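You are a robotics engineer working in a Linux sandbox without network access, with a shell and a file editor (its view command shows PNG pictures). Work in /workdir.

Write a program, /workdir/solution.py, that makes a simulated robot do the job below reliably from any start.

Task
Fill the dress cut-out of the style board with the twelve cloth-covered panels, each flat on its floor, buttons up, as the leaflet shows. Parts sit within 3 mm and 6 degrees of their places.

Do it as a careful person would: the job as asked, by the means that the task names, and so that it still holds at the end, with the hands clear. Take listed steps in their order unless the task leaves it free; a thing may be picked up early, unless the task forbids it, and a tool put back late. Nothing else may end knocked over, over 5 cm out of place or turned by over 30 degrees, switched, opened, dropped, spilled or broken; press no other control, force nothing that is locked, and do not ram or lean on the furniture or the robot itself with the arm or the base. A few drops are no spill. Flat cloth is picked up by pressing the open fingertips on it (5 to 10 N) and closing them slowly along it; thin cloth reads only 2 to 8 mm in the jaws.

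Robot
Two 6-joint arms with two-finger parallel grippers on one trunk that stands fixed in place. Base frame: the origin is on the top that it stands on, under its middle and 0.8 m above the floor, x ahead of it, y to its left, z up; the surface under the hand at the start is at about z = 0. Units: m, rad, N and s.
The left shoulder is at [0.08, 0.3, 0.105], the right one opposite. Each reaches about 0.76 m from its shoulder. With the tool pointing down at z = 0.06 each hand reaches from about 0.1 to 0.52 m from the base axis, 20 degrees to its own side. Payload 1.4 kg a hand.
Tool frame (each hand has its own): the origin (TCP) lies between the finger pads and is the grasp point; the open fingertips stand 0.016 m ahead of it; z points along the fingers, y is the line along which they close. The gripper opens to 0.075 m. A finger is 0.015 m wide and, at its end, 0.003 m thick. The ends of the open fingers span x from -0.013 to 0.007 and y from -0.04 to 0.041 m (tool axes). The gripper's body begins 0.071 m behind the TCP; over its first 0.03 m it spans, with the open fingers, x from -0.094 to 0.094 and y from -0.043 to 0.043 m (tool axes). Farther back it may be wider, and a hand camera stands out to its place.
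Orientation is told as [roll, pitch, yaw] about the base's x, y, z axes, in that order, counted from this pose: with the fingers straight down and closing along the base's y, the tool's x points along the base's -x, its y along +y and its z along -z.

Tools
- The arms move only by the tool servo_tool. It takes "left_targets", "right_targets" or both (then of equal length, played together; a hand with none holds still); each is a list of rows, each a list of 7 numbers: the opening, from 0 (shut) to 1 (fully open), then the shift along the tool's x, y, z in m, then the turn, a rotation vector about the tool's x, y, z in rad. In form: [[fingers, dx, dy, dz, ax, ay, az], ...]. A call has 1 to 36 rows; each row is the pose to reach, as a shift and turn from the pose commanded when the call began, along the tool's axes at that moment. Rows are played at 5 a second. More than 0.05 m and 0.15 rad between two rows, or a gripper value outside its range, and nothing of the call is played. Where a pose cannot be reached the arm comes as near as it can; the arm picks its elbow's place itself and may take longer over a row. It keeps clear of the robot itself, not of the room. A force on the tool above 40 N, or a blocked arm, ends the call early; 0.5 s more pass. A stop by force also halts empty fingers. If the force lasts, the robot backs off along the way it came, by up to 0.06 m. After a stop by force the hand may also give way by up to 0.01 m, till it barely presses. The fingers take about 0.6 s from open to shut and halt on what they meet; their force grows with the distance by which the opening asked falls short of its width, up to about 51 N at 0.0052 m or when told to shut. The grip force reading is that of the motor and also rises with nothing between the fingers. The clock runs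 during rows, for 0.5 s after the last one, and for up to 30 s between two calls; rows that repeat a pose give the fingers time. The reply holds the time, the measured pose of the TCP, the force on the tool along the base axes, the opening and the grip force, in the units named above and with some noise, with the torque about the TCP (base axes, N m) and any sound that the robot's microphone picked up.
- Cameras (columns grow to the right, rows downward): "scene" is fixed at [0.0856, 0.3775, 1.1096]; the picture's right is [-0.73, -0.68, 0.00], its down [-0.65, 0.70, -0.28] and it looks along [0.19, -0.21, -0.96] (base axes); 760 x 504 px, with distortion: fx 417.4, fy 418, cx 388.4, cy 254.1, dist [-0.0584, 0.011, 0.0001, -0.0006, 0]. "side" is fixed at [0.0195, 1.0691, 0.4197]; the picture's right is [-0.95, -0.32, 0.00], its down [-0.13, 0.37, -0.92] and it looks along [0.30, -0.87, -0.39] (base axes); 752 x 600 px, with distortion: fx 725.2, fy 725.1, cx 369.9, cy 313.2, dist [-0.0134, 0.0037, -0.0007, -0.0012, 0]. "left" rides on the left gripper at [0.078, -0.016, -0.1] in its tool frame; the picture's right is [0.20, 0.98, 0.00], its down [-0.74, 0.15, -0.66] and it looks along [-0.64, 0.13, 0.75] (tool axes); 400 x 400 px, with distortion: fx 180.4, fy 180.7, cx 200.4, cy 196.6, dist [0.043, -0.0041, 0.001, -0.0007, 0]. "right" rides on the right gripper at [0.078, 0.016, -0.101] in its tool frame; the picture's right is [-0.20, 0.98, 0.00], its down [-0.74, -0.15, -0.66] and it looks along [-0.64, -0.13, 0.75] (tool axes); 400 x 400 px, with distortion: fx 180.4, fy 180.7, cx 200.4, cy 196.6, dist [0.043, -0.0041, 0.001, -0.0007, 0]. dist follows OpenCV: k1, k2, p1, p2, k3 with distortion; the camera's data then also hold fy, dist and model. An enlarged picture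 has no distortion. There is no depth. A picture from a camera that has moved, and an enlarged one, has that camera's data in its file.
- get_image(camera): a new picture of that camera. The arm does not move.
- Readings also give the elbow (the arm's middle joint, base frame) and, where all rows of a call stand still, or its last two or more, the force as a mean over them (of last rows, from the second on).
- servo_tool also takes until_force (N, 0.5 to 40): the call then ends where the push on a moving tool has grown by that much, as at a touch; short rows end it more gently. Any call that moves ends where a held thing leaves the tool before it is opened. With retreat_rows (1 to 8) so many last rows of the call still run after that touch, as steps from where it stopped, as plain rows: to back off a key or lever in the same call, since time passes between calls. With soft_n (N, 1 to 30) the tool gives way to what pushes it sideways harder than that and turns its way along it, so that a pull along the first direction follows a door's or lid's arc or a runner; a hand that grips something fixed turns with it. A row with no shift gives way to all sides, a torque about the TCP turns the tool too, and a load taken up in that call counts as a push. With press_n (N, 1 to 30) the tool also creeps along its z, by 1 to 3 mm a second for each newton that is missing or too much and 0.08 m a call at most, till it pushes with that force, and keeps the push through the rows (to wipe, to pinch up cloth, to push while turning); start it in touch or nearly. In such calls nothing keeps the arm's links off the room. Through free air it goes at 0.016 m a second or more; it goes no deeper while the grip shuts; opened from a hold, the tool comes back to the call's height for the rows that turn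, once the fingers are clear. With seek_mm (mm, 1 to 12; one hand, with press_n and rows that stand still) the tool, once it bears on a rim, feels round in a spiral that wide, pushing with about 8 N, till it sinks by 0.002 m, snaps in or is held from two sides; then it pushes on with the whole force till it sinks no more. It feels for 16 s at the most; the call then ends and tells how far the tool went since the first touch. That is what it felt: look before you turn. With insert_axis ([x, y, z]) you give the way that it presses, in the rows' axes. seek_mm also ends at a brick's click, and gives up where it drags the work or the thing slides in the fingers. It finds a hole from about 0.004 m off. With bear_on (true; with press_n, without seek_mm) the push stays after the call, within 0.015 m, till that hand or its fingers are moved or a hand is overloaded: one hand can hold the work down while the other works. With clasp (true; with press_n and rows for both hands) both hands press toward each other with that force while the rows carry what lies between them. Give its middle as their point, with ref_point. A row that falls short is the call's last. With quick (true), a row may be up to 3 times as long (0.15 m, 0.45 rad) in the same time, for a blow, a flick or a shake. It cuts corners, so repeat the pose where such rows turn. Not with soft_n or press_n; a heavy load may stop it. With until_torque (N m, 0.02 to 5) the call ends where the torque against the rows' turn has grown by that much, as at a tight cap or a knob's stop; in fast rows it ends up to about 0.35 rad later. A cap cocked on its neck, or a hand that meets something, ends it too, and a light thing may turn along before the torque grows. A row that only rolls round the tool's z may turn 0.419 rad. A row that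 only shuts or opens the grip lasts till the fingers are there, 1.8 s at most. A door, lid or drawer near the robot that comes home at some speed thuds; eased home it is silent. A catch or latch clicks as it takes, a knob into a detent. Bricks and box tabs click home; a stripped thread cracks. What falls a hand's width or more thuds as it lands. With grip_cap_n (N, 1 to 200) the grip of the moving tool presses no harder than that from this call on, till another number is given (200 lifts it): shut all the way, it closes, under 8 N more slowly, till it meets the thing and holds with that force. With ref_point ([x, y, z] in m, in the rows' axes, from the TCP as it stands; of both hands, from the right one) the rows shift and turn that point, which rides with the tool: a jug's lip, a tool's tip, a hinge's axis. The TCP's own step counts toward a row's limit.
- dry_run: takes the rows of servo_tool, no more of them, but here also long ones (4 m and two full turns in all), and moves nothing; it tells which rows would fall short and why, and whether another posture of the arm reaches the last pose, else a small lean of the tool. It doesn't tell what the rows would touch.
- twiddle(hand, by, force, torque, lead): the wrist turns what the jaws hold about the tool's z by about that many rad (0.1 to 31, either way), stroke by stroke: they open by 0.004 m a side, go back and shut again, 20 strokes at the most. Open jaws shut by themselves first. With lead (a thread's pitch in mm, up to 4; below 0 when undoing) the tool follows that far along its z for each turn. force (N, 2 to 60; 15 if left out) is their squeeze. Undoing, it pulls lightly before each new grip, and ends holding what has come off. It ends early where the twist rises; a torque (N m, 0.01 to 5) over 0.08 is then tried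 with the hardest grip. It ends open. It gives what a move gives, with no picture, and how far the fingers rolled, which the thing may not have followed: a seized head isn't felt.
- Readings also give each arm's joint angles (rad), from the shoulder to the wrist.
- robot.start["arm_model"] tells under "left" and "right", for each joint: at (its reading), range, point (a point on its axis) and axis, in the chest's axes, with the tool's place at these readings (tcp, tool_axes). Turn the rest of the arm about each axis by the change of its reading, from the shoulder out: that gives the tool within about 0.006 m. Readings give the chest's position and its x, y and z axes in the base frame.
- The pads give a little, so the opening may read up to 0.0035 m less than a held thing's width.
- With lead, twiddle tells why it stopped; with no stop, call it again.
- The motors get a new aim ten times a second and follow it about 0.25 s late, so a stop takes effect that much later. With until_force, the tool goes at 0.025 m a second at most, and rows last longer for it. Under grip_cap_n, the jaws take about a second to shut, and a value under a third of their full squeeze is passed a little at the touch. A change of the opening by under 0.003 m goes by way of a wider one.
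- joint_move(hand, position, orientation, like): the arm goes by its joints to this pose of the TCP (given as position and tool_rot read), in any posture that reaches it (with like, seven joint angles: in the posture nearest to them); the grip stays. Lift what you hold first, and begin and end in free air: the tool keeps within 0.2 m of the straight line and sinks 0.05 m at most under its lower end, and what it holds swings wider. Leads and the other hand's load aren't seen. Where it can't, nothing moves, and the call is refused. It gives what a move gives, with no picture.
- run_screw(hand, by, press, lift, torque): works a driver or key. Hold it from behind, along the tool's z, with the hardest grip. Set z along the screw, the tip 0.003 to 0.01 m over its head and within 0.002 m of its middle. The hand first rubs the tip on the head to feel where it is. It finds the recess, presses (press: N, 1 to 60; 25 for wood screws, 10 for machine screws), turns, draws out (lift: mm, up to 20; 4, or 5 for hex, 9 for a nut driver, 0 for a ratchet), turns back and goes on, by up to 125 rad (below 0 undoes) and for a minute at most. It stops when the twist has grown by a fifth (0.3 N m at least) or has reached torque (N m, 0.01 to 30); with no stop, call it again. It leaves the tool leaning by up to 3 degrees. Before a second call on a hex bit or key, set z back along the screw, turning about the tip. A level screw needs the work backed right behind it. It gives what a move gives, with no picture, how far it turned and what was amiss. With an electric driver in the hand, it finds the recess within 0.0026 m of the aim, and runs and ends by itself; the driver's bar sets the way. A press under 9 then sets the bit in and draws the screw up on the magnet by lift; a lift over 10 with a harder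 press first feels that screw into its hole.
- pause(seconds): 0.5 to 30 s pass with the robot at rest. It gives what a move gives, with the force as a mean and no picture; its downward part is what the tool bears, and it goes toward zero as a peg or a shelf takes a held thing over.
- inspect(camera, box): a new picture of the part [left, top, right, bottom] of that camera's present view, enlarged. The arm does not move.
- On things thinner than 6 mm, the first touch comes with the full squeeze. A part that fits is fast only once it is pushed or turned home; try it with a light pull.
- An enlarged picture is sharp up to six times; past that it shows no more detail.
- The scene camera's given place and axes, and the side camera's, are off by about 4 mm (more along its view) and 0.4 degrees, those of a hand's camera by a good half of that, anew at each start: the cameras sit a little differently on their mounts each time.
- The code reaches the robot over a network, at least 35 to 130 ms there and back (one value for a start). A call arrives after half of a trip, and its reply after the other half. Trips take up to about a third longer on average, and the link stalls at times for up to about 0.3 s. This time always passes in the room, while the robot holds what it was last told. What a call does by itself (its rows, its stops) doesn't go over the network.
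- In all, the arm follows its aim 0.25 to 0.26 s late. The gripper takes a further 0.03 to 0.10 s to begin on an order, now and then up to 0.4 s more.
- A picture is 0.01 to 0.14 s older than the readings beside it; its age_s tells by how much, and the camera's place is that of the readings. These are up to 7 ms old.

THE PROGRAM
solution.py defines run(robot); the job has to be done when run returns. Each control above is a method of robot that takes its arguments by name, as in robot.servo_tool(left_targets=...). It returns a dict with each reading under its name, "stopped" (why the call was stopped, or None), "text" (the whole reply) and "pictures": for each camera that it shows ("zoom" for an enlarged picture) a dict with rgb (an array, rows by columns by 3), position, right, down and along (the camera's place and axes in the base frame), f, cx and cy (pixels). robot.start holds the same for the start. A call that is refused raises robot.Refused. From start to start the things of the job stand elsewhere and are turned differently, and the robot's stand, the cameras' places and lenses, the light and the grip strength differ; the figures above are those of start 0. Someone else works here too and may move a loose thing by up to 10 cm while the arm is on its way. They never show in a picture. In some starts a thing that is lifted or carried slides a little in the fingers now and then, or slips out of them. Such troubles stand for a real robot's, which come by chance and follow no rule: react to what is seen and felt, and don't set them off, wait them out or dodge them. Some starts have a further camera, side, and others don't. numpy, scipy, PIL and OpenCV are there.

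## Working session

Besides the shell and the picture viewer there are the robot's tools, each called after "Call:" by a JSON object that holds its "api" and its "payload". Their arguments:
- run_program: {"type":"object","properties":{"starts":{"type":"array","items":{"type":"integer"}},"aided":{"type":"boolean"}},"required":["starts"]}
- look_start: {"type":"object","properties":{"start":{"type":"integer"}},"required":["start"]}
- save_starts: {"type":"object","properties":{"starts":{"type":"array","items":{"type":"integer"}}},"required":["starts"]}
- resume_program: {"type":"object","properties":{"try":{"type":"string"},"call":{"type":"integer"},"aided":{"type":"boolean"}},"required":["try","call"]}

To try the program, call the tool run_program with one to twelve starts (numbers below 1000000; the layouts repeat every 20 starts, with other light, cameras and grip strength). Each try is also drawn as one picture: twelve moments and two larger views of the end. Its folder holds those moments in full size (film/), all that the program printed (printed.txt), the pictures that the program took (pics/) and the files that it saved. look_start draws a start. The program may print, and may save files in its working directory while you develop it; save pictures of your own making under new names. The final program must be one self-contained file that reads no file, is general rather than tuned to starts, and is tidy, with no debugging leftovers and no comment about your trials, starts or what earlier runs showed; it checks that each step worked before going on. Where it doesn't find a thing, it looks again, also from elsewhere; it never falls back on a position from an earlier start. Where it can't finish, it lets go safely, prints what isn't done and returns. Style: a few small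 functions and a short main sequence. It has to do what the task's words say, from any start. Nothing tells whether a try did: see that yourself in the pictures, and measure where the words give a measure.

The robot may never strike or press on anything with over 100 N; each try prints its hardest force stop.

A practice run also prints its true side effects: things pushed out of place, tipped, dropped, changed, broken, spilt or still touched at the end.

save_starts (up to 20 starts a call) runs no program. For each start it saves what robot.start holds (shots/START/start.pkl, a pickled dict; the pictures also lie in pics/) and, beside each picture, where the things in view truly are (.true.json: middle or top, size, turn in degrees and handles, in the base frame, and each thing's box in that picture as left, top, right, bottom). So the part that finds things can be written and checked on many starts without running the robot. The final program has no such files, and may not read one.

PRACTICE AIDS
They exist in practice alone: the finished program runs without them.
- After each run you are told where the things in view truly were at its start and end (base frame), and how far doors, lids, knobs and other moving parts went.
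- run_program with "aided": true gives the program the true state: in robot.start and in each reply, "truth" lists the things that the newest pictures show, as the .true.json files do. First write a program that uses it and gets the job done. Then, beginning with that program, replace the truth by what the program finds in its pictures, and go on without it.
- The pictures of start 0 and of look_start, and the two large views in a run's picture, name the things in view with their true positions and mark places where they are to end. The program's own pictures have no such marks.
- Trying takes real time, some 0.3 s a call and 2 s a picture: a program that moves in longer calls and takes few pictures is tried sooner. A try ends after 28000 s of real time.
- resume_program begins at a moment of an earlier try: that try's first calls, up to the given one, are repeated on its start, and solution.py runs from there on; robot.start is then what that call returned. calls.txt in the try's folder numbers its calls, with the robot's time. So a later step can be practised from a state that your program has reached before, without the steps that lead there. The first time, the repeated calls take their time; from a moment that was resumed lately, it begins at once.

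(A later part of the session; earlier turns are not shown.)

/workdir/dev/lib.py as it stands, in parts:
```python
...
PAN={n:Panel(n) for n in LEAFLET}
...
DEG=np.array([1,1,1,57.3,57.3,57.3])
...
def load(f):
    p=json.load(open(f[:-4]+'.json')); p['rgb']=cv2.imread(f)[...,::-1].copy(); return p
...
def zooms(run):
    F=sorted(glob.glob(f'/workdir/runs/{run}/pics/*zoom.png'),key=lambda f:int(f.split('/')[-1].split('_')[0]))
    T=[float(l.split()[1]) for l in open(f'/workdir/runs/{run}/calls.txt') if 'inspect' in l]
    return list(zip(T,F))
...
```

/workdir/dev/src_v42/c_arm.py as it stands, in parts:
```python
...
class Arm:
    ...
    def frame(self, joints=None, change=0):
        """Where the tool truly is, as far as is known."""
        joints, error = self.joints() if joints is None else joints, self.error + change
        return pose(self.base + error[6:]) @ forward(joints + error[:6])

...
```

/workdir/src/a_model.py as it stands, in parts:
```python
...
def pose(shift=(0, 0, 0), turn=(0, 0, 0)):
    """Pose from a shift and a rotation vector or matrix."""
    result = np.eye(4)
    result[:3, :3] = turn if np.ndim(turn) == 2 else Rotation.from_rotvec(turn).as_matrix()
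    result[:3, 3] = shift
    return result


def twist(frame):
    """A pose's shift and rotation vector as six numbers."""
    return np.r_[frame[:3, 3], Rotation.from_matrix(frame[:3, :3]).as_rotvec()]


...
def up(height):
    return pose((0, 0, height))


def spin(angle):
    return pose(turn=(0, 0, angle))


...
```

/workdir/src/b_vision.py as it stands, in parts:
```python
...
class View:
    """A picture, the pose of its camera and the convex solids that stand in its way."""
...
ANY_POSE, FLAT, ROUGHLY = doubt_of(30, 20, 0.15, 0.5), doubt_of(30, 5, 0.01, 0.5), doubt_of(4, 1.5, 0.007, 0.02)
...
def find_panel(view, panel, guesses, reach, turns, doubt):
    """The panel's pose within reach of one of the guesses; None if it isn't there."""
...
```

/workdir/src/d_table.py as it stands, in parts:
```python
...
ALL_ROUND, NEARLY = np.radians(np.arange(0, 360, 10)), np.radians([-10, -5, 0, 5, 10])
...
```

Call:
{"api": "run_program", "payload": {"starts": [420,421,422,423,424,425,426,427,428,429]}}

```text
start 420: the program ran to its end; ended at 741 s after 321 calls; force stops 0; side effects: none; picture: runs/027_start420/film.png
truly, at the start (base frame, m): dress style board middle [0.332, 0.21, 0.011], turned -90.0 degrees; pink bodice panel middle [0.426, 0.008, 0.024], turned -84.0 degrees; yellow bodice panel middle [0.174, 0.598, 0.015], turned -106.0 degrees; green sleeve panel middle [0.468, -0.25, 0.015], turned -177.0 degrees; blue sleeve panel middle [0.358, 0.414, 0.024], turned 96.0 degrees; purple waistband panel middle [0.279, 0.401, 0.024], turned -51.0 degrees; orange peplum panel middle [0.43, -0.078, 0.024], turned -10.0 degrees; teal peplum panel middle [0.365, 0.591, 0.015], turned -37.0 degrees; blue gore panel middle [0.23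, -0.082, 0.024], turned -100.0 degrees; red gore panel middle [0.325, 0.01, 0.024], turned -78.0 degrees; green gore panel middle [0.439, 0.406, 0.024], turned -85.0 degrees; yellow flounce panel middle [0.424, 0.498, 0.024], turned -5.0 degrees; pink flounce panel middle [0.228, 0.006, 0.024], turned 174.0 degrees; yellow tailor chalk middle [0.326, -0.312, 0.004], turned -70.0 degrees; pattern weight middle [0.33, -0.43, 0.02], turned -90.0 degrees; first panel board middle [0.332, 0.457, 0.007], turned -90.0 degrees
truly, at the end (base frame, m): dress style board middle [0.332, 0.21, 0.011], turned -90.0 degrees; pink bodice panel middle [0.423, 0.237, 0.029], turned -90.0 degrees; yellow bodice panel middle [0.423, 0.184, 0.029], turned -90.0 degrees; green sleeve panel middle [0.433, 0.286, 0.029], turned -90.0 degrees; blue sleeve panel middle [0.433, 0.134, 0.029], turned -90.0 degrees; purple waistband panel middle [0.366, 0.21, 0.029], turned -89.0 degrees; orange peplum panel middle [0.333, 0.244, 0.029], turned -89.0 degrees; teal peplum panel middle [0.333, 0.177, 0.029], turned -90.0 degrees; blue gore panel middle [0.276, 0.249, 0.029], turned -90.0 degrees; red gore panel middle [0.277, 0.212, 0.029], turned -90.0 degrees; green gore panel middle [0.277, 0.173, 0.029], turned -89.0 degrees; yellow flounce panel middle [0.218, 0.259, 0.029], turned -89.0 degrees; pink flounce panel middle [0.219, 0.164, 0.029], turned -90.0 degrees; pattern weight middle [0.33, -0.43, 0.02], turned -90.0 degrees; yellow tailor chalk middle [0.326, -0.312, 0.004], turned -70.0 degrees; green tape measure middle [0.206, -0.36, 0.002], its own corners [[0.167, -0.297, 0.0], [0.221, -0.268, 0.0], [0.203, -0.273, 0.0], [0.149, -0.303, 0.0]], 97% lying open
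All twelve panels sit in the cut-out.

start 421: the program ran to its end; ended at 879 s after 371 calls; force stops 0; side effects: none; picture: runs/027_start421/film.png
truly, at the start (base frame, m): dress style board middle [0.332, 0.16, 0.011], turned -90.0 degrees; pink bodice panel middle [0.426, -0.042, 0.024], turned -84.0 degrees; yellow bodice panel middle [0.24, 0.36, 0.024], turned -98.0 degrees; green sleeve panel middle [0.329, -0.125, 0.024], turned -55.0 degrees; blue sleeve panel middle [0.333, 0.447, 0.024], turned -115.0 degrees; purple waistband panel middle [0.328, 0.356, 0.024], turned -96.0 degrees; orange peplum panel middle [0.43, -0.128, 0.024], turned -10.0 degrees; teal peplum panel middle [0.34, 0.54, 0.015], turned 79.0 degrees; blue gore panel middle [0.23, -0.132, 0.024], turned -100.0 degrees; red gore panel middle [0.134, -0.144, 0.015], turned 6.0 degrees; green gore panel middle [0.439, 0.356, 0.024], turned -85.0 degrees; yellow flounce panel middle [0.424, 0.448, 0.024], turned -5.0 degrees; pink flounce panel middle [0.228, -0.044, 0.024], turned 174.0 degrees; yellow tailor chalk middle [0.326, -0.362, 0.004], turned -70.0 degrees; first panel board middle [0.332, 0.407, 0.007], turned -90.0 degrees; pattern weight middle [0.33, -0.48, 0.02], turned -90.0 degrees
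truly, at the end (base frame, m): dress style board middle [0.332, 0.16, 0.011], turned -90.0 degrees; pink bodice panel middle [0.423, 0.186, 0.029], turned -90.0 degrees; yellow bodice panel middle [0.423, 0.135, 0.029], turned -90.0 degrees; green sleeve panel middle [0.433, 0.236, 0.029], turned -90.0 degrees; blue sleeve panel middle [0.433, 0.085, 0.029], turned -90.0 degrees; purple waistband panel middle [0.367, 0.16, 0.029], turned -90.0 degrees; orange peplum panel middle [0.333, 0.195, 0.029], turned -90.0 degrees; teal peplum panel middle [0.333, 0.128, 0.029], turned -90.0 degrees; blue gore panel middle [0.277, 0.199, 0.029], turned -90.0 degrees; red gore panel middle [0.277, 0.162, 0.029], turned -90.0 degrees; green gore panel middle [0.277, 0.122, 0.029], turned -90.0 degrees; yellow flounce panel middle [0.218, 0.208, 0.029], turned -90.0 degrees; pink flounce panel middle [0.219, 0.113, 0.029], turned -90.0 degrees; yellow tailor chalk middle [0.326, -0.362, 0.004], turned -70.0 degrees; pattern weight middle [0.33, -0.48, 0.02], turned -90.0 degrees; green tape measure middle [0.206, -0.41, 0.002], its own corners [[0.167, -0.347, 0.0], [0.221, -0.318, 0.0], [0.203, -0.323, 0.0], [0.149, -0.353, 0.0]], 97% lying open
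red gore: it doesn't go in
All twelve panels sit in the cut-out.

start 422: the program ran to its end; ended at 863 s after 363 calls; force stops 0; side effects: none; picture: runs/027_start422/film.png
truly, at the start (base frame, m): dress style board middle [0.382, 0.11, 0.011], turned -90.0 degrees; pink bodice panel middle [0.476, -0.092, 0.024], turned -84.0 degrees; yellow bodice panel middle [0.29, 0.31, 0.024], turned -98.0 degrees; green sleeve panel middle [0.379, -0.175, 0.024], turned -55.0 degrees; blue sleeve panel middle [0.333, 0.484, 0.015], turned -124.0 degrees; purple waistband panel middle [0.674, 0.417, 0.015], turned 37.0 degrees; orange peplum panel middle [0.44, -0.31, 0.015], turned 137.0 degrees; teal peplum panel middle [0.276, 0.396, 0.024], turned -165.0 degrees; blue gore panel middle [0.28, -0.182, 0.024], turned -100.0 degrees; red gore panel middle [0.375, -0.09, 0.024], turned -78.0 degrees; green gore panel middle [0.489, 0.306, 0.024], turned -85.0 degrees; yellow flounce panel middle [0.474, 0.398, 0.024], turned -5.0 degrees; pink flounce panel middle [0.278, -0.094, 0.024], turned 174.0 degrees; first panel board middle [0.382, 0.357, 0.007], turned -90.0 degrees; yellow tailor chalk middle [0.376, -0.412, 0.004], turned -70.0 degrees; second panel board middle [0.382, -0.137, 0.007], turned -90.0 degrees
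truly, at the end (base frame, m): dress style board middle [0.382, 0.11, 0.011], turned -90.0 degrees; pink bodice panel middle [0.474, 0.135, 0.029], turned -90.0 degrees; yellow bodice panel middle [0.474, 0.084, 0.029], turned -90.0 degrees; green sleeve panel middle [0.484, 0.185, 0.029], turned -90.0 degrees; blue sleeve panel middle [0.484, 0.035, 0.029], turned -90.0 degrees; purple waistband panel middle [0.417, 0.11, 0.029], turned -90.0 degrees; orange peplum panel middle [0.385, 0.143, 0.029], turned -90.0 degrees; teal peplum panel middle [0.384, 0.077, 0.029], turned -90.0 degrees; blue gore panel middle [0.33, 0.148, 0.029], turned -91.0 degrees; red gore panel middle [0.33, 0.11, 0.029], turned -91.0 degrees; green gore panel middle [0.328, 0.072, 0.029], turned -89.0 degrees; yellow flounce panel middle [0.267, 0.158, 0.029], turned -90.0 degrees; pink flounce panel middle [0.269, 0.062, 0.029], turned -90.0 degrees; green tape measure middle [0.256, -0.46, 0.002], its own corners [[0.217, -0.397, 0.0], [0.271, -0.368, 0.0], [0.253, -0.373, 0.0], [0.199, -0.403, 0.0]], 97% lying open; yellow tailor chalk middle [0.376, -0.412, 0.004], turned -70.0 degrees; pattern weight middle [0.38, -0.53, 0.02], turned -90.0 degrees
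All twelve panels sit in the cut-out.

start 423: the program ran to its end; ended at 775 s after 328 calls; force stops 0; side effects: none; picture: runs/027_start423/film.png
truly, at the start (base frame, m): dress style board middle [0.332, 0.21, 0.011], turned -90.0 degrees; pink bodice panel middle [0.426, 0.008, 0.024], turned -84.0 degrees; yellow bodice panel middle [0.272, 0.394, 0.024], turned 93.0 degrees; green sleeve panel middle [0.402, -0.209, 0.015], turned -179.0 degrees; blue sleeve panel middle [0.425, 0.59, 0.015], turned -157.0 degrees; purple waistband panel middle [0.238, 0.527, 0.024], turned -10.0 degrees; orange peplum panel middle [0.619, -0.173, 0.015], turned -126.0 degrees; teal peplum panel middle [0.442, 0.412, 0.024], turned 23.0 degrees; blue gore panel middle [0.23, -0.082, 0.024], turned -100.0 degrees; red gore panel middle [0.322, -0.084, 0.024], turned -174.0 degrees; green gore panel middle [0.253, 0.584, 0.015], turned -89.0 degrees; yellow flounce panel middle [0.424, 0.498, 0.024], turned -5.0 degrees; pink flounce panel middle [0.228, 0.006, 0.024], turned 174.0 degrees; yellow tailor chalk middle [0.326, -0.312, 0.004], turned -70.0 degrees; pattern weight middle [0.33, -0.43, 0.02], turned -90.0 degrees; first panel board middle [0.332, 0.457, 0.007], turned -90.0 degrees
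truly, at the end (base frame, m): dress style board middle [0.332, 0.21, 0.011], turned -90.0 degrees; pink bodice panel middle [0.424, 0.236, 0.029], turned -90.0 degrees; yellow bodice panel middle [0.424, 0.184, 0.029], turned -90.0 degrees; green sleeve panel middle [0.434, 0.286, 0.029], turned -90.0 degrees; blue sleeve panel middle [0.434, 0.134, 0.029], turned -90.0 degrees; purple waistband panel middle [0.367, 0.21, 0.029], turned -89.0 degrees; orange peplum panel middle [0.334, 0.244, 0.029], turned -90.0 degrees; teal peplum panel middle [0.334, 0.177, 0.029], turned -90.0 degrees; blue gore panel middle [0.278, 0.249, 0.029], turned -90.0 degrees; red gore panel middle [0.279, 0.209, 0.029], turned -90.0 degrees; green gore panel middle [0.277, 0.171, 0.029], turned -90.0 degrees; yellow flounce panel middle [0.22, 0.257, 0.029], turned -90.0 degrees; pink flounce panel middle [0.219, 0.162, 0.029], turned -90.0 degrees; pattern weight middle [0.33, -0.43, 0.02], turned -90.0 degrees; yellow tailor chalk middle [0.326, -0.312, 0.004], turned -70.0 degrees; green tape measure middle [0.206, -0.36, 0.002], its own corners [[0.167, -0.297, 0.0], [0.221, -0.268, 0.0], [0.203, -0.273, 0.0], [0.149, -0.303, 0.0]], 97% lying open
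All twelve panels sit in the cut-out.

start 424: the program ran to its end; ended at 786 s after 327 calls; force stops 0; side effects: none; picture: runs/027_start424/film.png
truly, at the start (base frame, m): dress style board middle [0.332, 0.11, 0.011], turned -90.0 degrees; pink bodice panel middle [0.426, -0.092, 0.024], turned -84.0 degrees; yellow bodice panel middle [0.24, 0.31, 0.024], turned -98.0 degrees; green sleeve panel middle [0.288, -0.191, 0.024], turned -27.0 degrees; blue sleeve panel middle [0.333, 0.397, 0.024], turned -115.0 degrees; purple waistband panel middle [0.34, 0.307, 0.024], turned -10.0 degrees; orange peplum panel middle [0.43, -0.178, 0.024], turned -10.0 degrees; teal peplum panel middle [0.246, 0.422, 0.024], turned 3.0 degrees; blue gore panel middle [0.5, -0.287, 0.015], turned -155.0 degrees; red gore panel middle [0.325, -0.09, 0.024], turned -78.0 degrees; green gore panel middle [0.455, 0.325, 0.024], turned -90.0 degrees; yellow flounce panel middle [0.424, 0.398, 0.024], turned -5.0 degrees; pink flounce panel middle [0.228, -0.094, 0.024], turned 174.0 degrees; first panel board middle [0.332, 0.357, 0.007], turned -90.0 degrees; yellow tailor chalk middle [0.326, -0.412, 0.004], turned -70.0 degrees; second panel board middle [0.332, -0.137, 0.007], turned -90.0 degrees
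truly, at the end (base frame, m): dress style board middle [0.332, 0.11, 0.011], turned -90.0 degrees; pink bodice panel middle [0.424, 0.136, 0.029], turned -90.0 degrees; yellow bodice panel middle [0.423, 0.085, 0.029], turned -90.0 degrees; green sleeve panel middle [0.433, 0.185, 0.029], turned -90.0 degrees; blue sleeve panel middle [0.433, 0.034, 0.029], turned -90.0 degrees; purple waistband panel middle [0.366, 0.11, 0.029], turned -90.0 degrees; orange peplum panel middle [0.333, 0.143, 0.029], turned -90.0 degrees; teal peplum panel middle [0.333, 0.076, 0.029], turned -90.0 degrees; blue gore panel middle [0.278, 0.149, 0.029], turned -90.0 degrees; red gore panel middle [0.278, 0.109, 0.029], turned -90.0 degrees; green gore panel middle [0.278, 0.072, 0.029], turned -90.0 degrees; yellow flounce panel middle [0.218, 0.158, 0.029], turned -90.0 degrees; pink flounce panel middle [0.218, 0.062, 0.029], turned -90.0 degrees; yellow tailor chalk middle [0.326, -0.412, 0.004], turned -70.0 degrees; green tape measure middle [0.206, -0.46, 0.002], its own corners [[0.167, -0.397, 0.0], [0.221, -0.368, 0.0], [0.203, -0.373, 0.0], [0.149, -0.403, 0.0]], 97% lying open; pattern weight middle [0.33, -0.53, 0.02], turned -90.0 degrees
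All twelve panels sit in the cut-out.

start 425: the program ran to its end; ended at 779 s after 330 calls; force stops 0; side effects: none; picture: runs/027_start425/film.png
truly, at the start (base frame, m): dress style board middle [0.332, 0.21, 0.011], turned -90.0 degrees; pink bodice panel middle [0.426, 0.008, 0.024], turned -84.0 degrees; yellow bodice panel middle [0.24, 0.41, 0.024], turned -98.0 degrees; green sleeve panel middle [0.404, -0.075, 0.024], turned 6.0 degrees; blue sleeve panel middle [0.417, 0.591, 0.015], turned -95.0 degrees; purple waistband panel middle [0.327, 0.59, 0.015], turned -60.0 degrees; orange peplum panel middle [0.372, -0.208, 0.015], turned 173.0 degrees; teal peplum panel middle [0.203, 0.59, 0.015], turned 159.0 degrees; blue gore panel middle [0.23, -0.082, 0.024], turned -100.0 degrees; red gore panel middle [0.325, 0.01, 0.024], turned -78.0 degrees; green gore panel middle [0.439, 0.406, 0.024], turned -85.0 degrees; yellow flounce panel middle [0.424, 0.498, 0.024], turned -5.0 degrees; pink flounce panel middle [0.228, 0.006, 0.024], turned 174.0 degrees; yellow tailor chalk middle [0.326, -0.312, 0.004], turned -70.0 degrees; first panel board middle [0.332, 0.457, 0.007], turned -90.0 degrees; pattern weight middle [0.33, -0.43, 0.02], turned -90.0 degrees
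truly, at the end (base frame, m): dress style board middle [0.332, 0.21, 0.011], turned -90.0 degrees; pink bodice panel middle [0.424, 0.237, 0.029], turned -90.0 degrees; yellow bodice panel middle [0.424, 0.184, 0.029], turned -90.0 degrees; green sleeve panel middle [0.433, 0.286, 0.029], turned -90.0 degrees; blue sleeve panel middle [0.433, 0.134, 0.029], turned -90.0 degrees; purple waistband panel middle [0.366, 0.209, 0.029], turned -90.0 degrees; orange peplum panel middle [0.333, 0.244, 0.029], turned -90.0 degrees; teal peplum panel middle [0.333, 0.177, 0.029], turned -90.0 degrees; blue gore panel middle [0.277, 0.248, 0.029], turned -90.0 degrees; red gore panel middle [0.278, 0.211, 0.029], turned -90.0 degrees; green gore panel middle [0.278, 0.173, 0.029], turned -90.0 degrees; yellow flounce panel middle [0.218, 0.258, 0.029], turned -90.0 degrees; pink flounce panel middle [0.219, 0.162, 0.029], turned -90.0 degrees; pattern weight middle [0.33, -0.43, 0.02], turned -90.0 degrees; yellow tailor chalk middle [0.326, -0.312, 0.004], turned -70.0 degrees; pattern weight middle [0.35, -0.515, 0.02], turned -90.0 degrees
All twelve panels sit in the cut-out.

start 426: the program ran to its end; ended at 770 s after 337 calls; force stops 0; side effects: none; picture: runs/027_start426/film.png
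truly, at the start (base frame, m): dress style board middle [0.382, 0.16, 0.011], turned -90.0 degrees; pink bodice panel middle [0.465, -0.042, 0.024], turned -84.0 degrees; yellow bodice panel middle [0.29, 0.36, 0.024], turned -98.0 degrees; green sleeve panel middle [0.412, -0.136, 0.024], turned -82.0 degrees; blue sleeve panel middle [0.479, 0.451, 0.024], turned 63.0 degrees; purple waistband panel middle [0.183, 0.46, 0.015], turned -36.0 degrees; orange peplum panel middle [0.509, -0.22, 0.015], turned 158.0 degrees; teal peplum panel middle [0.316, 0.455, 0.024], turned -29.0 degrees; blue gore panel middle [0.27, -0.133, 0.024], turned -100.0 degrees; red gore panel middle [0.365, -0.04, 0.024], turned -78.0 degrees; green gore panel middle [0.459, 0.342, 0.024], turned 80.0 degrees; yellow flounce panel middle [0.336, 0.555, 0.015], turned -72.0 degrees; pink flounce panel middle [0.267, -0.045, 0.024], turned 174.0 degrees; yellow tailor chalk middle [0.376, -0.362, 0.004], turned -70.0 degrees; first panel board middle [0.382, 0.407, 0.007], turned -90.0 degrees; pattern weight middle [0.38, -0.48, 0.02], turned -90.0 degrees
truly, at the end (base frame, m): dress style board middle [0.382, 0.16, 0.011], turned -90.0 degrees; pink bodice panel middle [0.474, 0.186, 0.029], turned -90.0 degrees; yellow bodice panel middle [0.474, 0.135, 0.029], turned -90.0 degrees; green sleeve panel middle [0.484, 0.235, 0.029], turned -90.0 degrees; blue sleeve panel middle [0.482, 0.085, 0.029], turned -90.0 degrees; purple waistband panel middle [0.416, 0.16, 0.029], turned -90.0 degrees; orange peplum panel middle [0.383, 0.194, 0.029], turned -90.0 degrees; teal peplum panel middle [0.383, 0.127, 0.029], turned -90.0 degrees; blue gore panel middle [0.327, 0.199,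 0.029], turned -90.0 degrees; red gore panel middle [0.328, 0.161, 0.029], turned -90.0 degrees; green gore panel middle [0.328, 0.122, 0.029], turned -90.0 degrees; yellow flounce panel middle [0.268, 0.208, 0.029], turned -90.0 degrees; pink flounce panel middle [0.268, 0.112, 0.029], turned -90.0 degrees; green tape measure middle [0.256, -0.41, 0.002], its own corners [[0.217, -0.347, 0.0], [0.271, -0.318, 0.0], [0.253, -0.323, 0.0], [0.199, -0.353, 0.0]], 97% lying open; yellow tailor chalk middle [0.376, -0.362, 0.004], turned -70.0 degrees; pattern weight middle [0.38, -0.48, 0.02], turned -90.0 degrees
All twelve panels sit in the cut-out.

start 427: the program ran to its end; ended at 835 s after 355 calls; force stops 0; side effects: none; picture: runs/027_start427/film.png
truly, at the start (base frame, m): dress style board middle [0.382, 0.21, 0.011], turned -90.0 degrees; pink bodice panel middle [0.476, 0.008, 0.024], turned -84.0 degrees; yellow bodice panel middle [0.29, 0.41, 0.024], turned -98.0 degrees; green sleeve panel middle [0.379, -0.075, 0.024], turned -55.0 degrees; blue sleeve panel middle [0.493, 0.59, 0.015], turned 109.0 degrees; purple waistband panel middle [0.18, 0.511, 0.015], turned 170.0 degrees; orange peplum panel middle [0.598, -0.192, 0.015], turned -146.0 degrees; teal peplum panel middle [0.276, 0.496, 0.024], turned -165.0 degrees; blue gore panel middle [0.28, -0.082, 0.024], turned -100.0 degrees; red gore panel middle [0.494, -0.076, 0.024], turned -85.0 degrees; green gore panel middle [0.489, 0.406, 0.024], turned -85.0 degrees; yellow flounce panel middle [0.474, 0.498, 0.024], turned -5.0 degrees; pink flounce panel middle [0.278, 0.006, 0.024], turned 174.0 degrees; yellow tailor chalk middle [0.376, -0.312, 0.004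], turned -70.0 degrees; first panel board middle [0.382, 0.457, 0.007], turned -90.0 degrees; pattern weight middle [0.38, -0.43, 0.02], turned -90.0 degrees
truly, at the end (base frame, m): dress style board middle [0.382, 0.21, 0.011], turned -90.0 degrees; pink bodice panel middle [0.474, 0.236, 0.029], turned -90.0 degrees; yellow bodice panel middle [0.473, 0.185, 0.029], turned -90.0 degrees; green sleeve panel middle [0.484, 0.285, 0.029], turned -90.0 degrees; blue sleeve panel middle [0.483, 0.134, 0.029], turned -90.0 degrees; purple waistband panel middle [0.416, 0.209, 0.029], turned -90.0 degrees; orange peplum panel middle [0.383, 0.244, 0.029], turned -90.0 degrees; teal peplum panel middle [0.383, 0.177, 0.029], turned -90.0 degrees; blue gore panel middle [0.328, 0.249, 0.029], turned -90.0 degrees; red gore panel middle [0.328, 0.21, 0.029], turned -90.0 degrees; green gore panel middle [0.328, 0.173, 0.029], turned -90.0 degrees; yellow flounce panel middle [0.268, 0.259, 0.029], turned -90.0 degrees; pink flounce panel middle [0.269, 0.163, 0.029], turned -89.0 degrees; pattern weight middle [0.38, -0.43, 0.02], turned -90.0 degrees; green tape measure middle [0.256, -0.36, 0.002], its own corners [[0.217, -0.297, 0.0], [0.271, -0.268, 0.0], [0.253, -0.273, 0.0], [0.199, -0.303, 0.0]], 97% lying open; yellow tailor chalk middle [0.376, -0.312, 0.004], turned -70.0 degrees
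orange peplum: it doesn't show between the fingers
orange peplum: it needs another grasp where it lies now
All twelve panels sit in the cut-out.

start 428: the program ran to its end; ended at 945 s after 377 calls; force stops 0; side effects: none; picture: runs/027_start428/film.png
truly, at the start (base frame, m): dress style board middle [0.382, 0.11, 0.011], turned -90.0 degrees; pink bodice panel middle [0.496, -0.162, 0.024], turned 120.0 degrees; yellow bodice panel middle [0.274, 0.312, 0.024], turned 71.0 degrees; green sleeve panel middle [0.366, -0.192, 0.024], turned -85.0 degrees; blue sleeve panel middle [0.383, 0.397, 0.024], turned -115.0 degrees; purple waistband panel middle [0.648, 0.411, 0.015], turned -109.0 degrees; orange peplum panel middle [0.459, -0.273, 0.015], turned 100.0 degrees; teal peplum panel middle [0.276, 0.396, 0.024], turned -165.0 degrees; blue gore panel middle [0.28, -0.182, 0.024], turned -100.0 degrees; red gore panel middle [0.375, -0.09, 0.024], turned -78.0 degrees; green gore panel middle [0.476, 0.378, 0.024], turned 138.0 degrees; yellow flounce panel middle [0.436, 0.496, 0.016], turned 18.0 degrees; pink flounce panel middle [0.278, -0.094, 0.024], turned 174.0 degrees; first panel board middle [0.382, 0.357, 0.007], turned -90.0 degrees; yellow tailor chalk middle [0.376, -0.412, 0.004], turned -70.0 degrees; second panel board middle [0.382, -0.137, 0.007], turned -90.0 degrees
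truly, at the end (base frame, m): dress style board middle [0.382, 0.11, 0.011], turned -90.0 degrees; pink bodice panel middle [0.474, 0.136, 0.029], turned -90.0 degrees; yellow bodice panel middle [0.474, 0.085, 0.029], turned -90.0 degrees; green sleeve panel middle [0.484, 0.185, 0.029], turned -90.0 degrees; blue sleeve panel middle [0.484, 0.036, 0.029], turned -90.0 degrees; purple waistband panel middle [0.417, 0.11, 0.029], turned -90.0 degrees; orange peplum panel middle [0.383, 0.144, 0.029], turned -90.0 degrees; teal peplum panel middle [0.382, 0.076, 0.029], turned -90.0 degrees; blue gore panel middle [0.328, 0.148, 0.029], turned -90.0 degrees; red gore panel middle [0.327, 0.11, 0.029], turned -90.0 degrees; green gore panel middle [0.326, 0.071, 0.029], turned -90.0 degrees; yellow flounce panel middle [0.268, 0.158, 0.029], turned -89.0 degrees; pink flounce panel middle [0.267, 0.062, 0.029], turned -90.0 degrees; yellow tailor chalk middle [0.376, -0.412, 0.004], turned -70.0 degrees; green tape measure middle [0.256, -0.46, 0.002], its own corners [[0.217, -0.397, 0.0], [0.271, -0.368, 0.0], [0.253, -0.373, 0.0], [0.199, -0.403, 0.0]], 97% lying open; pattern weight middle [0.38, -0.53, 0.02], turned -90.0 degrees
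All twelve panels sit in the cut-out.

start 429: the program ran to its end; ended at 764 s after 342 calls; force stops 0; side effects: none; picture: runs/027_start429/film.png
truly, at the start (base frame, m): dress style board middle [0.382, 0.21, 0.011], turned -90.0 degrees; pink bodice panel middle [0.558, -0.219, 0.015], turned -61.0 degrees; yellow bodice panel middle [0.333, 0.599, 0.015], turned -57.0 degrees; green sleeve panel middle [0.381, -0.07, 0.024], turned -110.0 degrees; blue sleeve panel middle [0.383, 0.497, 0.024], turned -115.0 degrees; purple waistband panel middle [0.668, 0.553, 0.015], turned -79.0 degrees; orange peplum panel middle [0.424, -0.186, 0.015], turned -82.0 degrees; teal peplum panel middle [0.264, 0.417, 0.024], turned 146.0 degrees; blue gore panel middle [0.27, -0.081, 0.024], turned -100.0 degrees; red gore panel middle [0.474, 0.016, 0.024], turned 136.0 degrees; green gore panel middle [0.489, 0.406, 0.024], turned -85.0 degrees; yellow flounce panel middle [0.474, 0.498, 0.024], turned -5.0 degrees; pink flounce panel middle [0.269, 0.007, 0.024], turned 174.0 degrees; yellow tailor chalk middle [0.376, -0.312, 0.004], turned -70.0 degrees; pattern weight middle [0.38, -0.43, 0.02], turned -90.0 degrees; first panel board middle [0.382, 0.457, 0.007], turned -90.0 degrees
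truly, at the end (base frame, m): dress style board middle [0.382, 0.21, 0.011], turned -90.0 degrees; pink bodice panel middle [0.474, 0.236, 0.029], turned -90.0 degrees; yellow bodice panel middle [0.474, 0.184, 0.029], turned -90.0 degrees; green sleeve panel middle [0.484, 0.284, 0.029], turned -89.0 degrees; blue sleeve panel middle [0.483, 0.136, 0.029], turned -90.0 degrees; purple waistband panel middle [0.417, 0.209, 0.029], turned -90.0 degrees; orange peplum panel middle [0.383, 0.244, 0.029], turned -90.0 degrees; teal peplum panel middle [0.383, 0.176, 0.029], turned -90.0 degrees; blue gore panel middle [0.327, 0.248, 0.029], turned -90.0 degrees; red gore panel middle [0.327, 0.21, 0.029], turned -90.0 degrees; green gore panel middle [0.327, 0.171, 0.029], turned -90.0 degrees; yellow flounce panel middle [0.269, 0.257, 0.029], turned -90.0 degrees; pink flounce panel middle [0.268, 0.162, 0.029], turned -90.0 degrees; pattern weight middle [0.38, -0.43, 0.02], turned -90.0 degrees; green tape measure middle [0.256, -0.36, 0.002], its own corners [[0.217, -0.297, 0.0], [0.271, -0.268, 0.0], [0.253, -0.273, 0.0], [0.199, -0.303, 0.0]], 97% lying open; yellow tailor chalk middle [0.376, -0.312, 0.004], turned -70.0 degrees
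All twelve panels sit in the cut-out.
```

```bash
cd /workdir; ls runs/027_start421 runs/027_start421/film | head -40; ls runs/027_start421/pics | wc -l; cat runs/027_start421/printed.txt; sed -n 255,345p runs/027_start421/calls.txt | cut -c1-220; cat dev/v5.py
```

```text
runs/027_start421:
calls.txt
film
film.png
pics
printed.txt
solution.py

runs/027_start421/film:
00_0s.png
01_28s.png
02_81s.png
03_107s.png
04_153s.png
05_195s.png
06_280s.png
07_351s.png
08_498s.png
09_614s.png
10_809s.png
11_879s.png
306
red gore: it doesn't go in
All twelve panels sit in the cut-out.
255 568.9 s servo_tool
256 569.0 s inspect
257 573.4 s servo_tool
258 573.5 s inspect
259 577.5 s servo_tool
260 577.5 s inspect
261 579.7 s servo_tool
262 582.5 s servo_tool
263 582.5 s inspect
264 590.8 s servo_tool
265 595.8 s servo_tool
266 603.5 s servo_tool
267 604.3 s servo_tool
268 604.4 s inspect
269 607.2 s servo_tool
270 607.3 s inspect
271 609.7 s servo_tool
272 610.9 s servo_tool
273 614.2 s servo_tool
274 622.0 s servo_tool
275 625.4 s servo_tool
276 625.6 s inspect
277 629.5 s servo_tool
278 629.5 s inspect
279 637.5 s servo_tool
280 638.3 s servo_tool
281 638.4 s inspect
282 641.6 s servo_tool
283 641.9 s inspect
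284 645.7 s servo_tool
285 645.8 s inspect
286 653.8 s servo_tool
287 653.9 s inspect
288 657.1 s servo_tool
289 657.4 s inspect
290 661.2 s servo_tool
291 661.3 s inspect
292 669.3 s servo_tool
293 669.6 s inspect
294 672.8 s servo_tool
295 674.4 s servo_tool
296 682.1 s servo_tool
297 685.9 s servo_tool
298 689.9 s servo_tool
299 697.7 s servo_tool
300 699.2 s servo_tool
301 702.6 s servo_tool
302 703.6 s servo_tool
303 705.2 s servo_tool
304 712.9 s servo_tool
305 713.9 s servo_tool
306 714.0 s inspect
307 716.3 s inspect
308 724.8 s servo_tool
309 725.8 s servo_tool
310 725.8 s inspect
311 728.7 s servo_tool
312 728.8 s inspect
313 731.2 s servo_tool
314 732.4 s servo_tool
315 735.5 s servo_tool
316 743.3 s servo_tool
317 747.3 s servo_tool
318 747.5 s inspect
319 751.3 s servo_tool
320 751.4 s inspect
321 759.5 s servo_tool
322 760.6 s servo_tool
323 760.7 s inspect
324 764.8 s servo_tool
325 764.8 s inspect
326 767.2 s servo_tool
327 769.9 s servo_tool
328 770.0 s inspect
329 778.2 s servo_tool
330 783.8 s servo_tool
331 791.6 s servo_tool
332 792.5 s servo_tool
333 792.6 s inspect
334 794.9 s servo_tool
335 795.0 s inspect
336 797.4 s servo_tool
337 798.5 s servo_tool
338 801.3 s servo_tool
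339 809.1 s servo_tool
340 810.9 s servo_tool
341 811.2 s inspect
342 813.4 s servo_tool
343 813.5 s inspect
344 818.4 s servo_tool
345 818.4 s inspect
from lib import *
F=[]
for a in sys.argv[1:]:
    if '_' in a: Z=zooms(a)
    else: F.append(next((t,f) for t,f in Z if t>=float(a)))
sheet([cv2.putText(cv2.resize((255*(load(f)['rgb']/255)**.7).astype('u1'),(360,360)),f"{t} {f.split('/')[-1][:-9]}",(3,15),0,.5,(0,255,255)) for t,f in F],min(4,len(F)))
```

View /workdir/runs/027_start421/film.png

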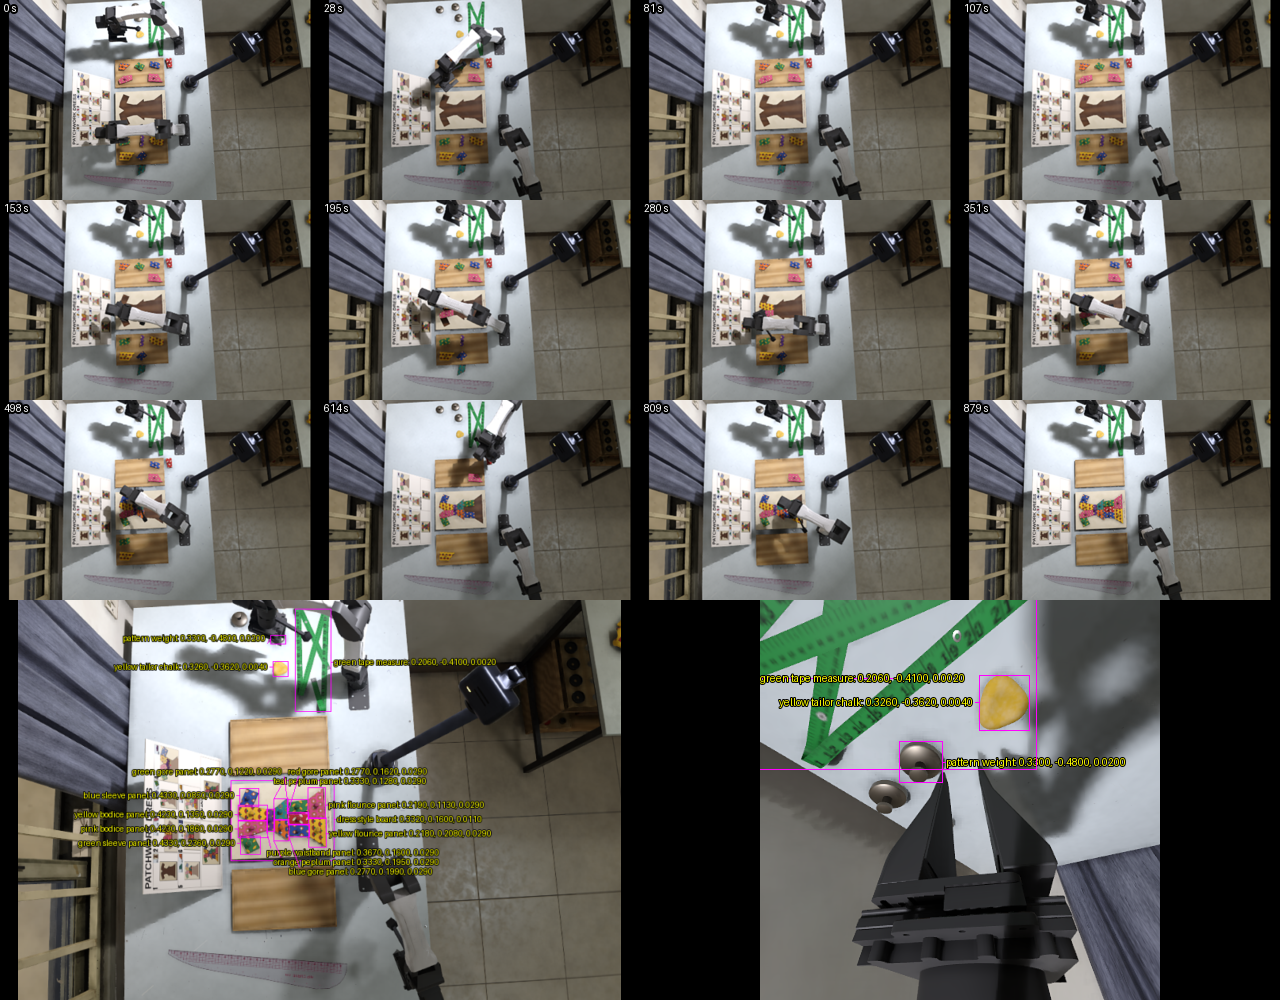

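```bash
cd /workdir; python3 dev/v5.py 027_start421 607.2 629.4 638.3 653.8 669.4 751.3 760.6 764.7; ls pics dev/pics 2>/dev/null | head; cat dev/lib.py
```

```text
pics:
a.png
b.png
m0.png
m12.png
m18.png
m6.png
import glob,pickle,time,json,sys
for f in sorted(glob.glob('/workdir/src/*.py')): exec(compile(open(f).read(),f,'exec'))
np.set_printoptions(precision=2,suppress=True,linewidth=200)
def rd(r,h): return pose(1000*np.array(r[h+'_position']),Rotation.from_euler('xyz',r[h+'_tool_rot']).as_matrix()@np.diag([-1,1,-1]))
PAN={n:Panel(n) for n in LEAFLET}
def truth_pose(t):
    T=pose([t['centre'][0]*1e3,t['centre'][1]*1e3,t['foot_top_z'][0]*1e3])@spin(np.radians(t['yaw']))
    if t['name'].startswith('dress'): return T@up(21)
    o=PAN[t['name'][:-6]].outline; return T@pose([*-(o.max(0)+o.min(0))/2,THICK])
def overlay(view,items,gain=.7,Z=1):
    im=cv2.resize((255*(view.rgb/255)**gain).astype('u1'),None,fx=Z,fy=Z,interpolation=cv2.INTER_CUBIC)
    for T,o in items:
        o=np.asarray(o,float); o=np.concatenate([np.linspace(a,b,12) for a,b in zip(o,np.roll(o,-1,0))])
        cv2.polylines(im,[np.int32(((view.project(apply(T,at_height(o,0)))+.5)*Z-.5)*8)],True,(0,255,255),1,cv2.LINE_AA,3)
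    m=cv2.resize(view.clear(margin=0),None,fx=Z,fy=Z)>.5
    im[cv2.morphologyEx(m.astype('u1'),cv2.MORPH_GRADIENT,np.ones((2,2)))>0]=(255,0,0)
    return im
def sheet(ims,n,name='a',size=None):
    if size: ims=[cv2.resize(i,size,interpolation=cv2.INTER_AREA) for i in ims]
    ims=list(ims)+[ims[0]*0]*(-len(ims)%n)
    cv2.imwrite(f'/workdir/pics/{name}.png',np.vstack([np.hstack(ims[i:i+n]) for i in range(0,len(ims),n)])[...,::-1])
def undist(p,f=188):
    p=dict(p); K=np.array([[p['f'],0,p['cx']],[0,p['fy'],p['cy']],[0,0,1]]); h,w=p['rgb'].shape[:2]; K2=np.array([[f,0,w/2],[0,f,h/2],[0,0,1.]])
    p.update(rgb=cv2.undistort(p['rgb'],K,np.array(p['dist']),None,K2),f=f,cx=w/2,cy=h/2); return p
DEG=np.array([1,1,1,57.3,57.3,57.3])
def log(*a): print(*a)
def load(f):
    p=json.load(open(f[:-4]+'.json')); p['rgb']=cv2.imread(f)[...,::-1].copy(); return p
def truths(s):
    T={}
    for f in glob.glob(f'/workdir/shots/{s%20}/pics/*.true.json'):
        for t in json.load(open(f))['things']:
            if 'size' in t: T[t['name']]=t
    return T
def zooms(run):
    F=sorted(glob.glob(f'/workdir/runs/{run}/pics/*zoom.png'),key=lambda f:int(f.split('/')[-1].split('_')[0]))
    T=[float(l.split()[1]) for l in open(f'/workdir/runs/{run}/calls.txt') if 'inspect' in l]
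    return list(zip(T,F))
def show_rim(v,B,solids,c,R=110,Z=3):
    im=cv2.resize((255*(v.rgb/255)**.7).astype('u1'),None,fx=Z,fy=Z,interpolation=cv2.INTER_CUBIC)
    i,s,ok=edge_offsets(v,B,1,solids); P,W=board_edges()
    for k,d,o in zip(i,s,ok):
        p=(v.project(apply(B,(*P[k],0)))+.5)*Z-.5; cv2.circle(im,tuple(np.int32(p*8).tolist()),10,(0,255,0) if o and abs(d)<.5 else (255,0,0),-1,cv2.LINE_AA,3)
    x,y=np.int32(np.clip(v.project(c),R,np.array(v.rgb.shape[1::-1])-R))
    return im[(y-R)*Z:(y+R)*Z,(x-R)*Z:(x+R)*Z]
```

View /workdir/pics/a.png

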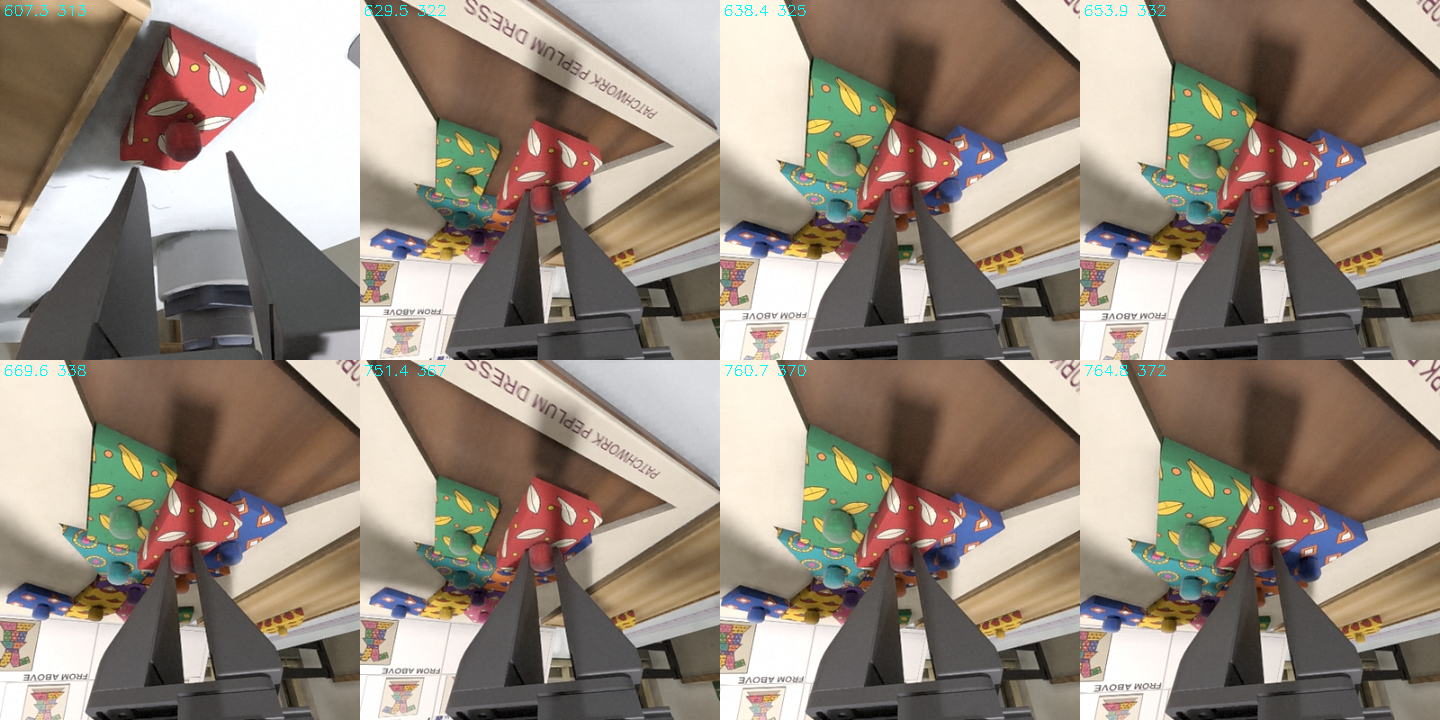

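```bash
cd /workdir/dev; cat > t21.py <<'E'
from lib import *
import lib
lib.log=lambda *a:0
Z=zooms('027_start421')
B=pose((332,160,21))@spin(-np.pi/2)
for t0 in (629.4,638.3,645.7,653.8,661.2,669.4,751.3,760.6,764.7):
    t,f=next((t,f) for t,f in Z if t>=t0)
    v=View(load(f)); out={}
    for n,hs in (('green gore',(-10,0,10)),('red gore',(0,10,20,35,45))):
        p=PAN[n]
        fr=find_panel(v,p,[up(h)@B@p.seat for h in hs],70,NEARLY,ANY_POSE); out[n]=fr
    if any(x is None for x in out.values()): print(t,'none',[x is None for x in out.values()],v.frame[:3,3]); continue
    board=out['green gore']@inv(PAN['green gore'].seat)
    print(t,twist(inv(board@PAN['red gore'].seat)@out['red gore'])*DEG,v.frame[:3,3])
E
python3 t21.py
```

```text
629.5 [  0.09 -45.15  31.23   0.28  -0.34  -0.43] [132.1 100.8 150.4]
638.4 [ 0.72  3.03 14.7   1.   -0.27 -0.67] [177.3 101.2 130.5]
645.8 [  0.32 -48.18  32.14  -0.4   -0.27   0.  ] [130.2  99.7 152.6]
653.9 [ 1.59  1.51 14.03  1.08 -0.32 -0.59] [178.1  99.6 129.9]
661.3 [ -0.09 -48.13  31.61  -0.18  -0.3    0.24] [130.3  99.5 151.1]
669.6 [ 2.15  1.51 14.    0.9  -0.19 -0.96] [178.3  99.4 130.3]
751.4 [ -0.12 -45.41  29.9   -0.1   -1.18   0.12] [132.6 102.1 149.9]
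760.7 [ 0.09 -0.59  9.91  0.3  -0.63  0.21] [175.5 101.8 127.3]
764.8 [-1.3  -0.57  0.22  0.21 -0.2   0.52] [175.8 101.8 115.7]
```

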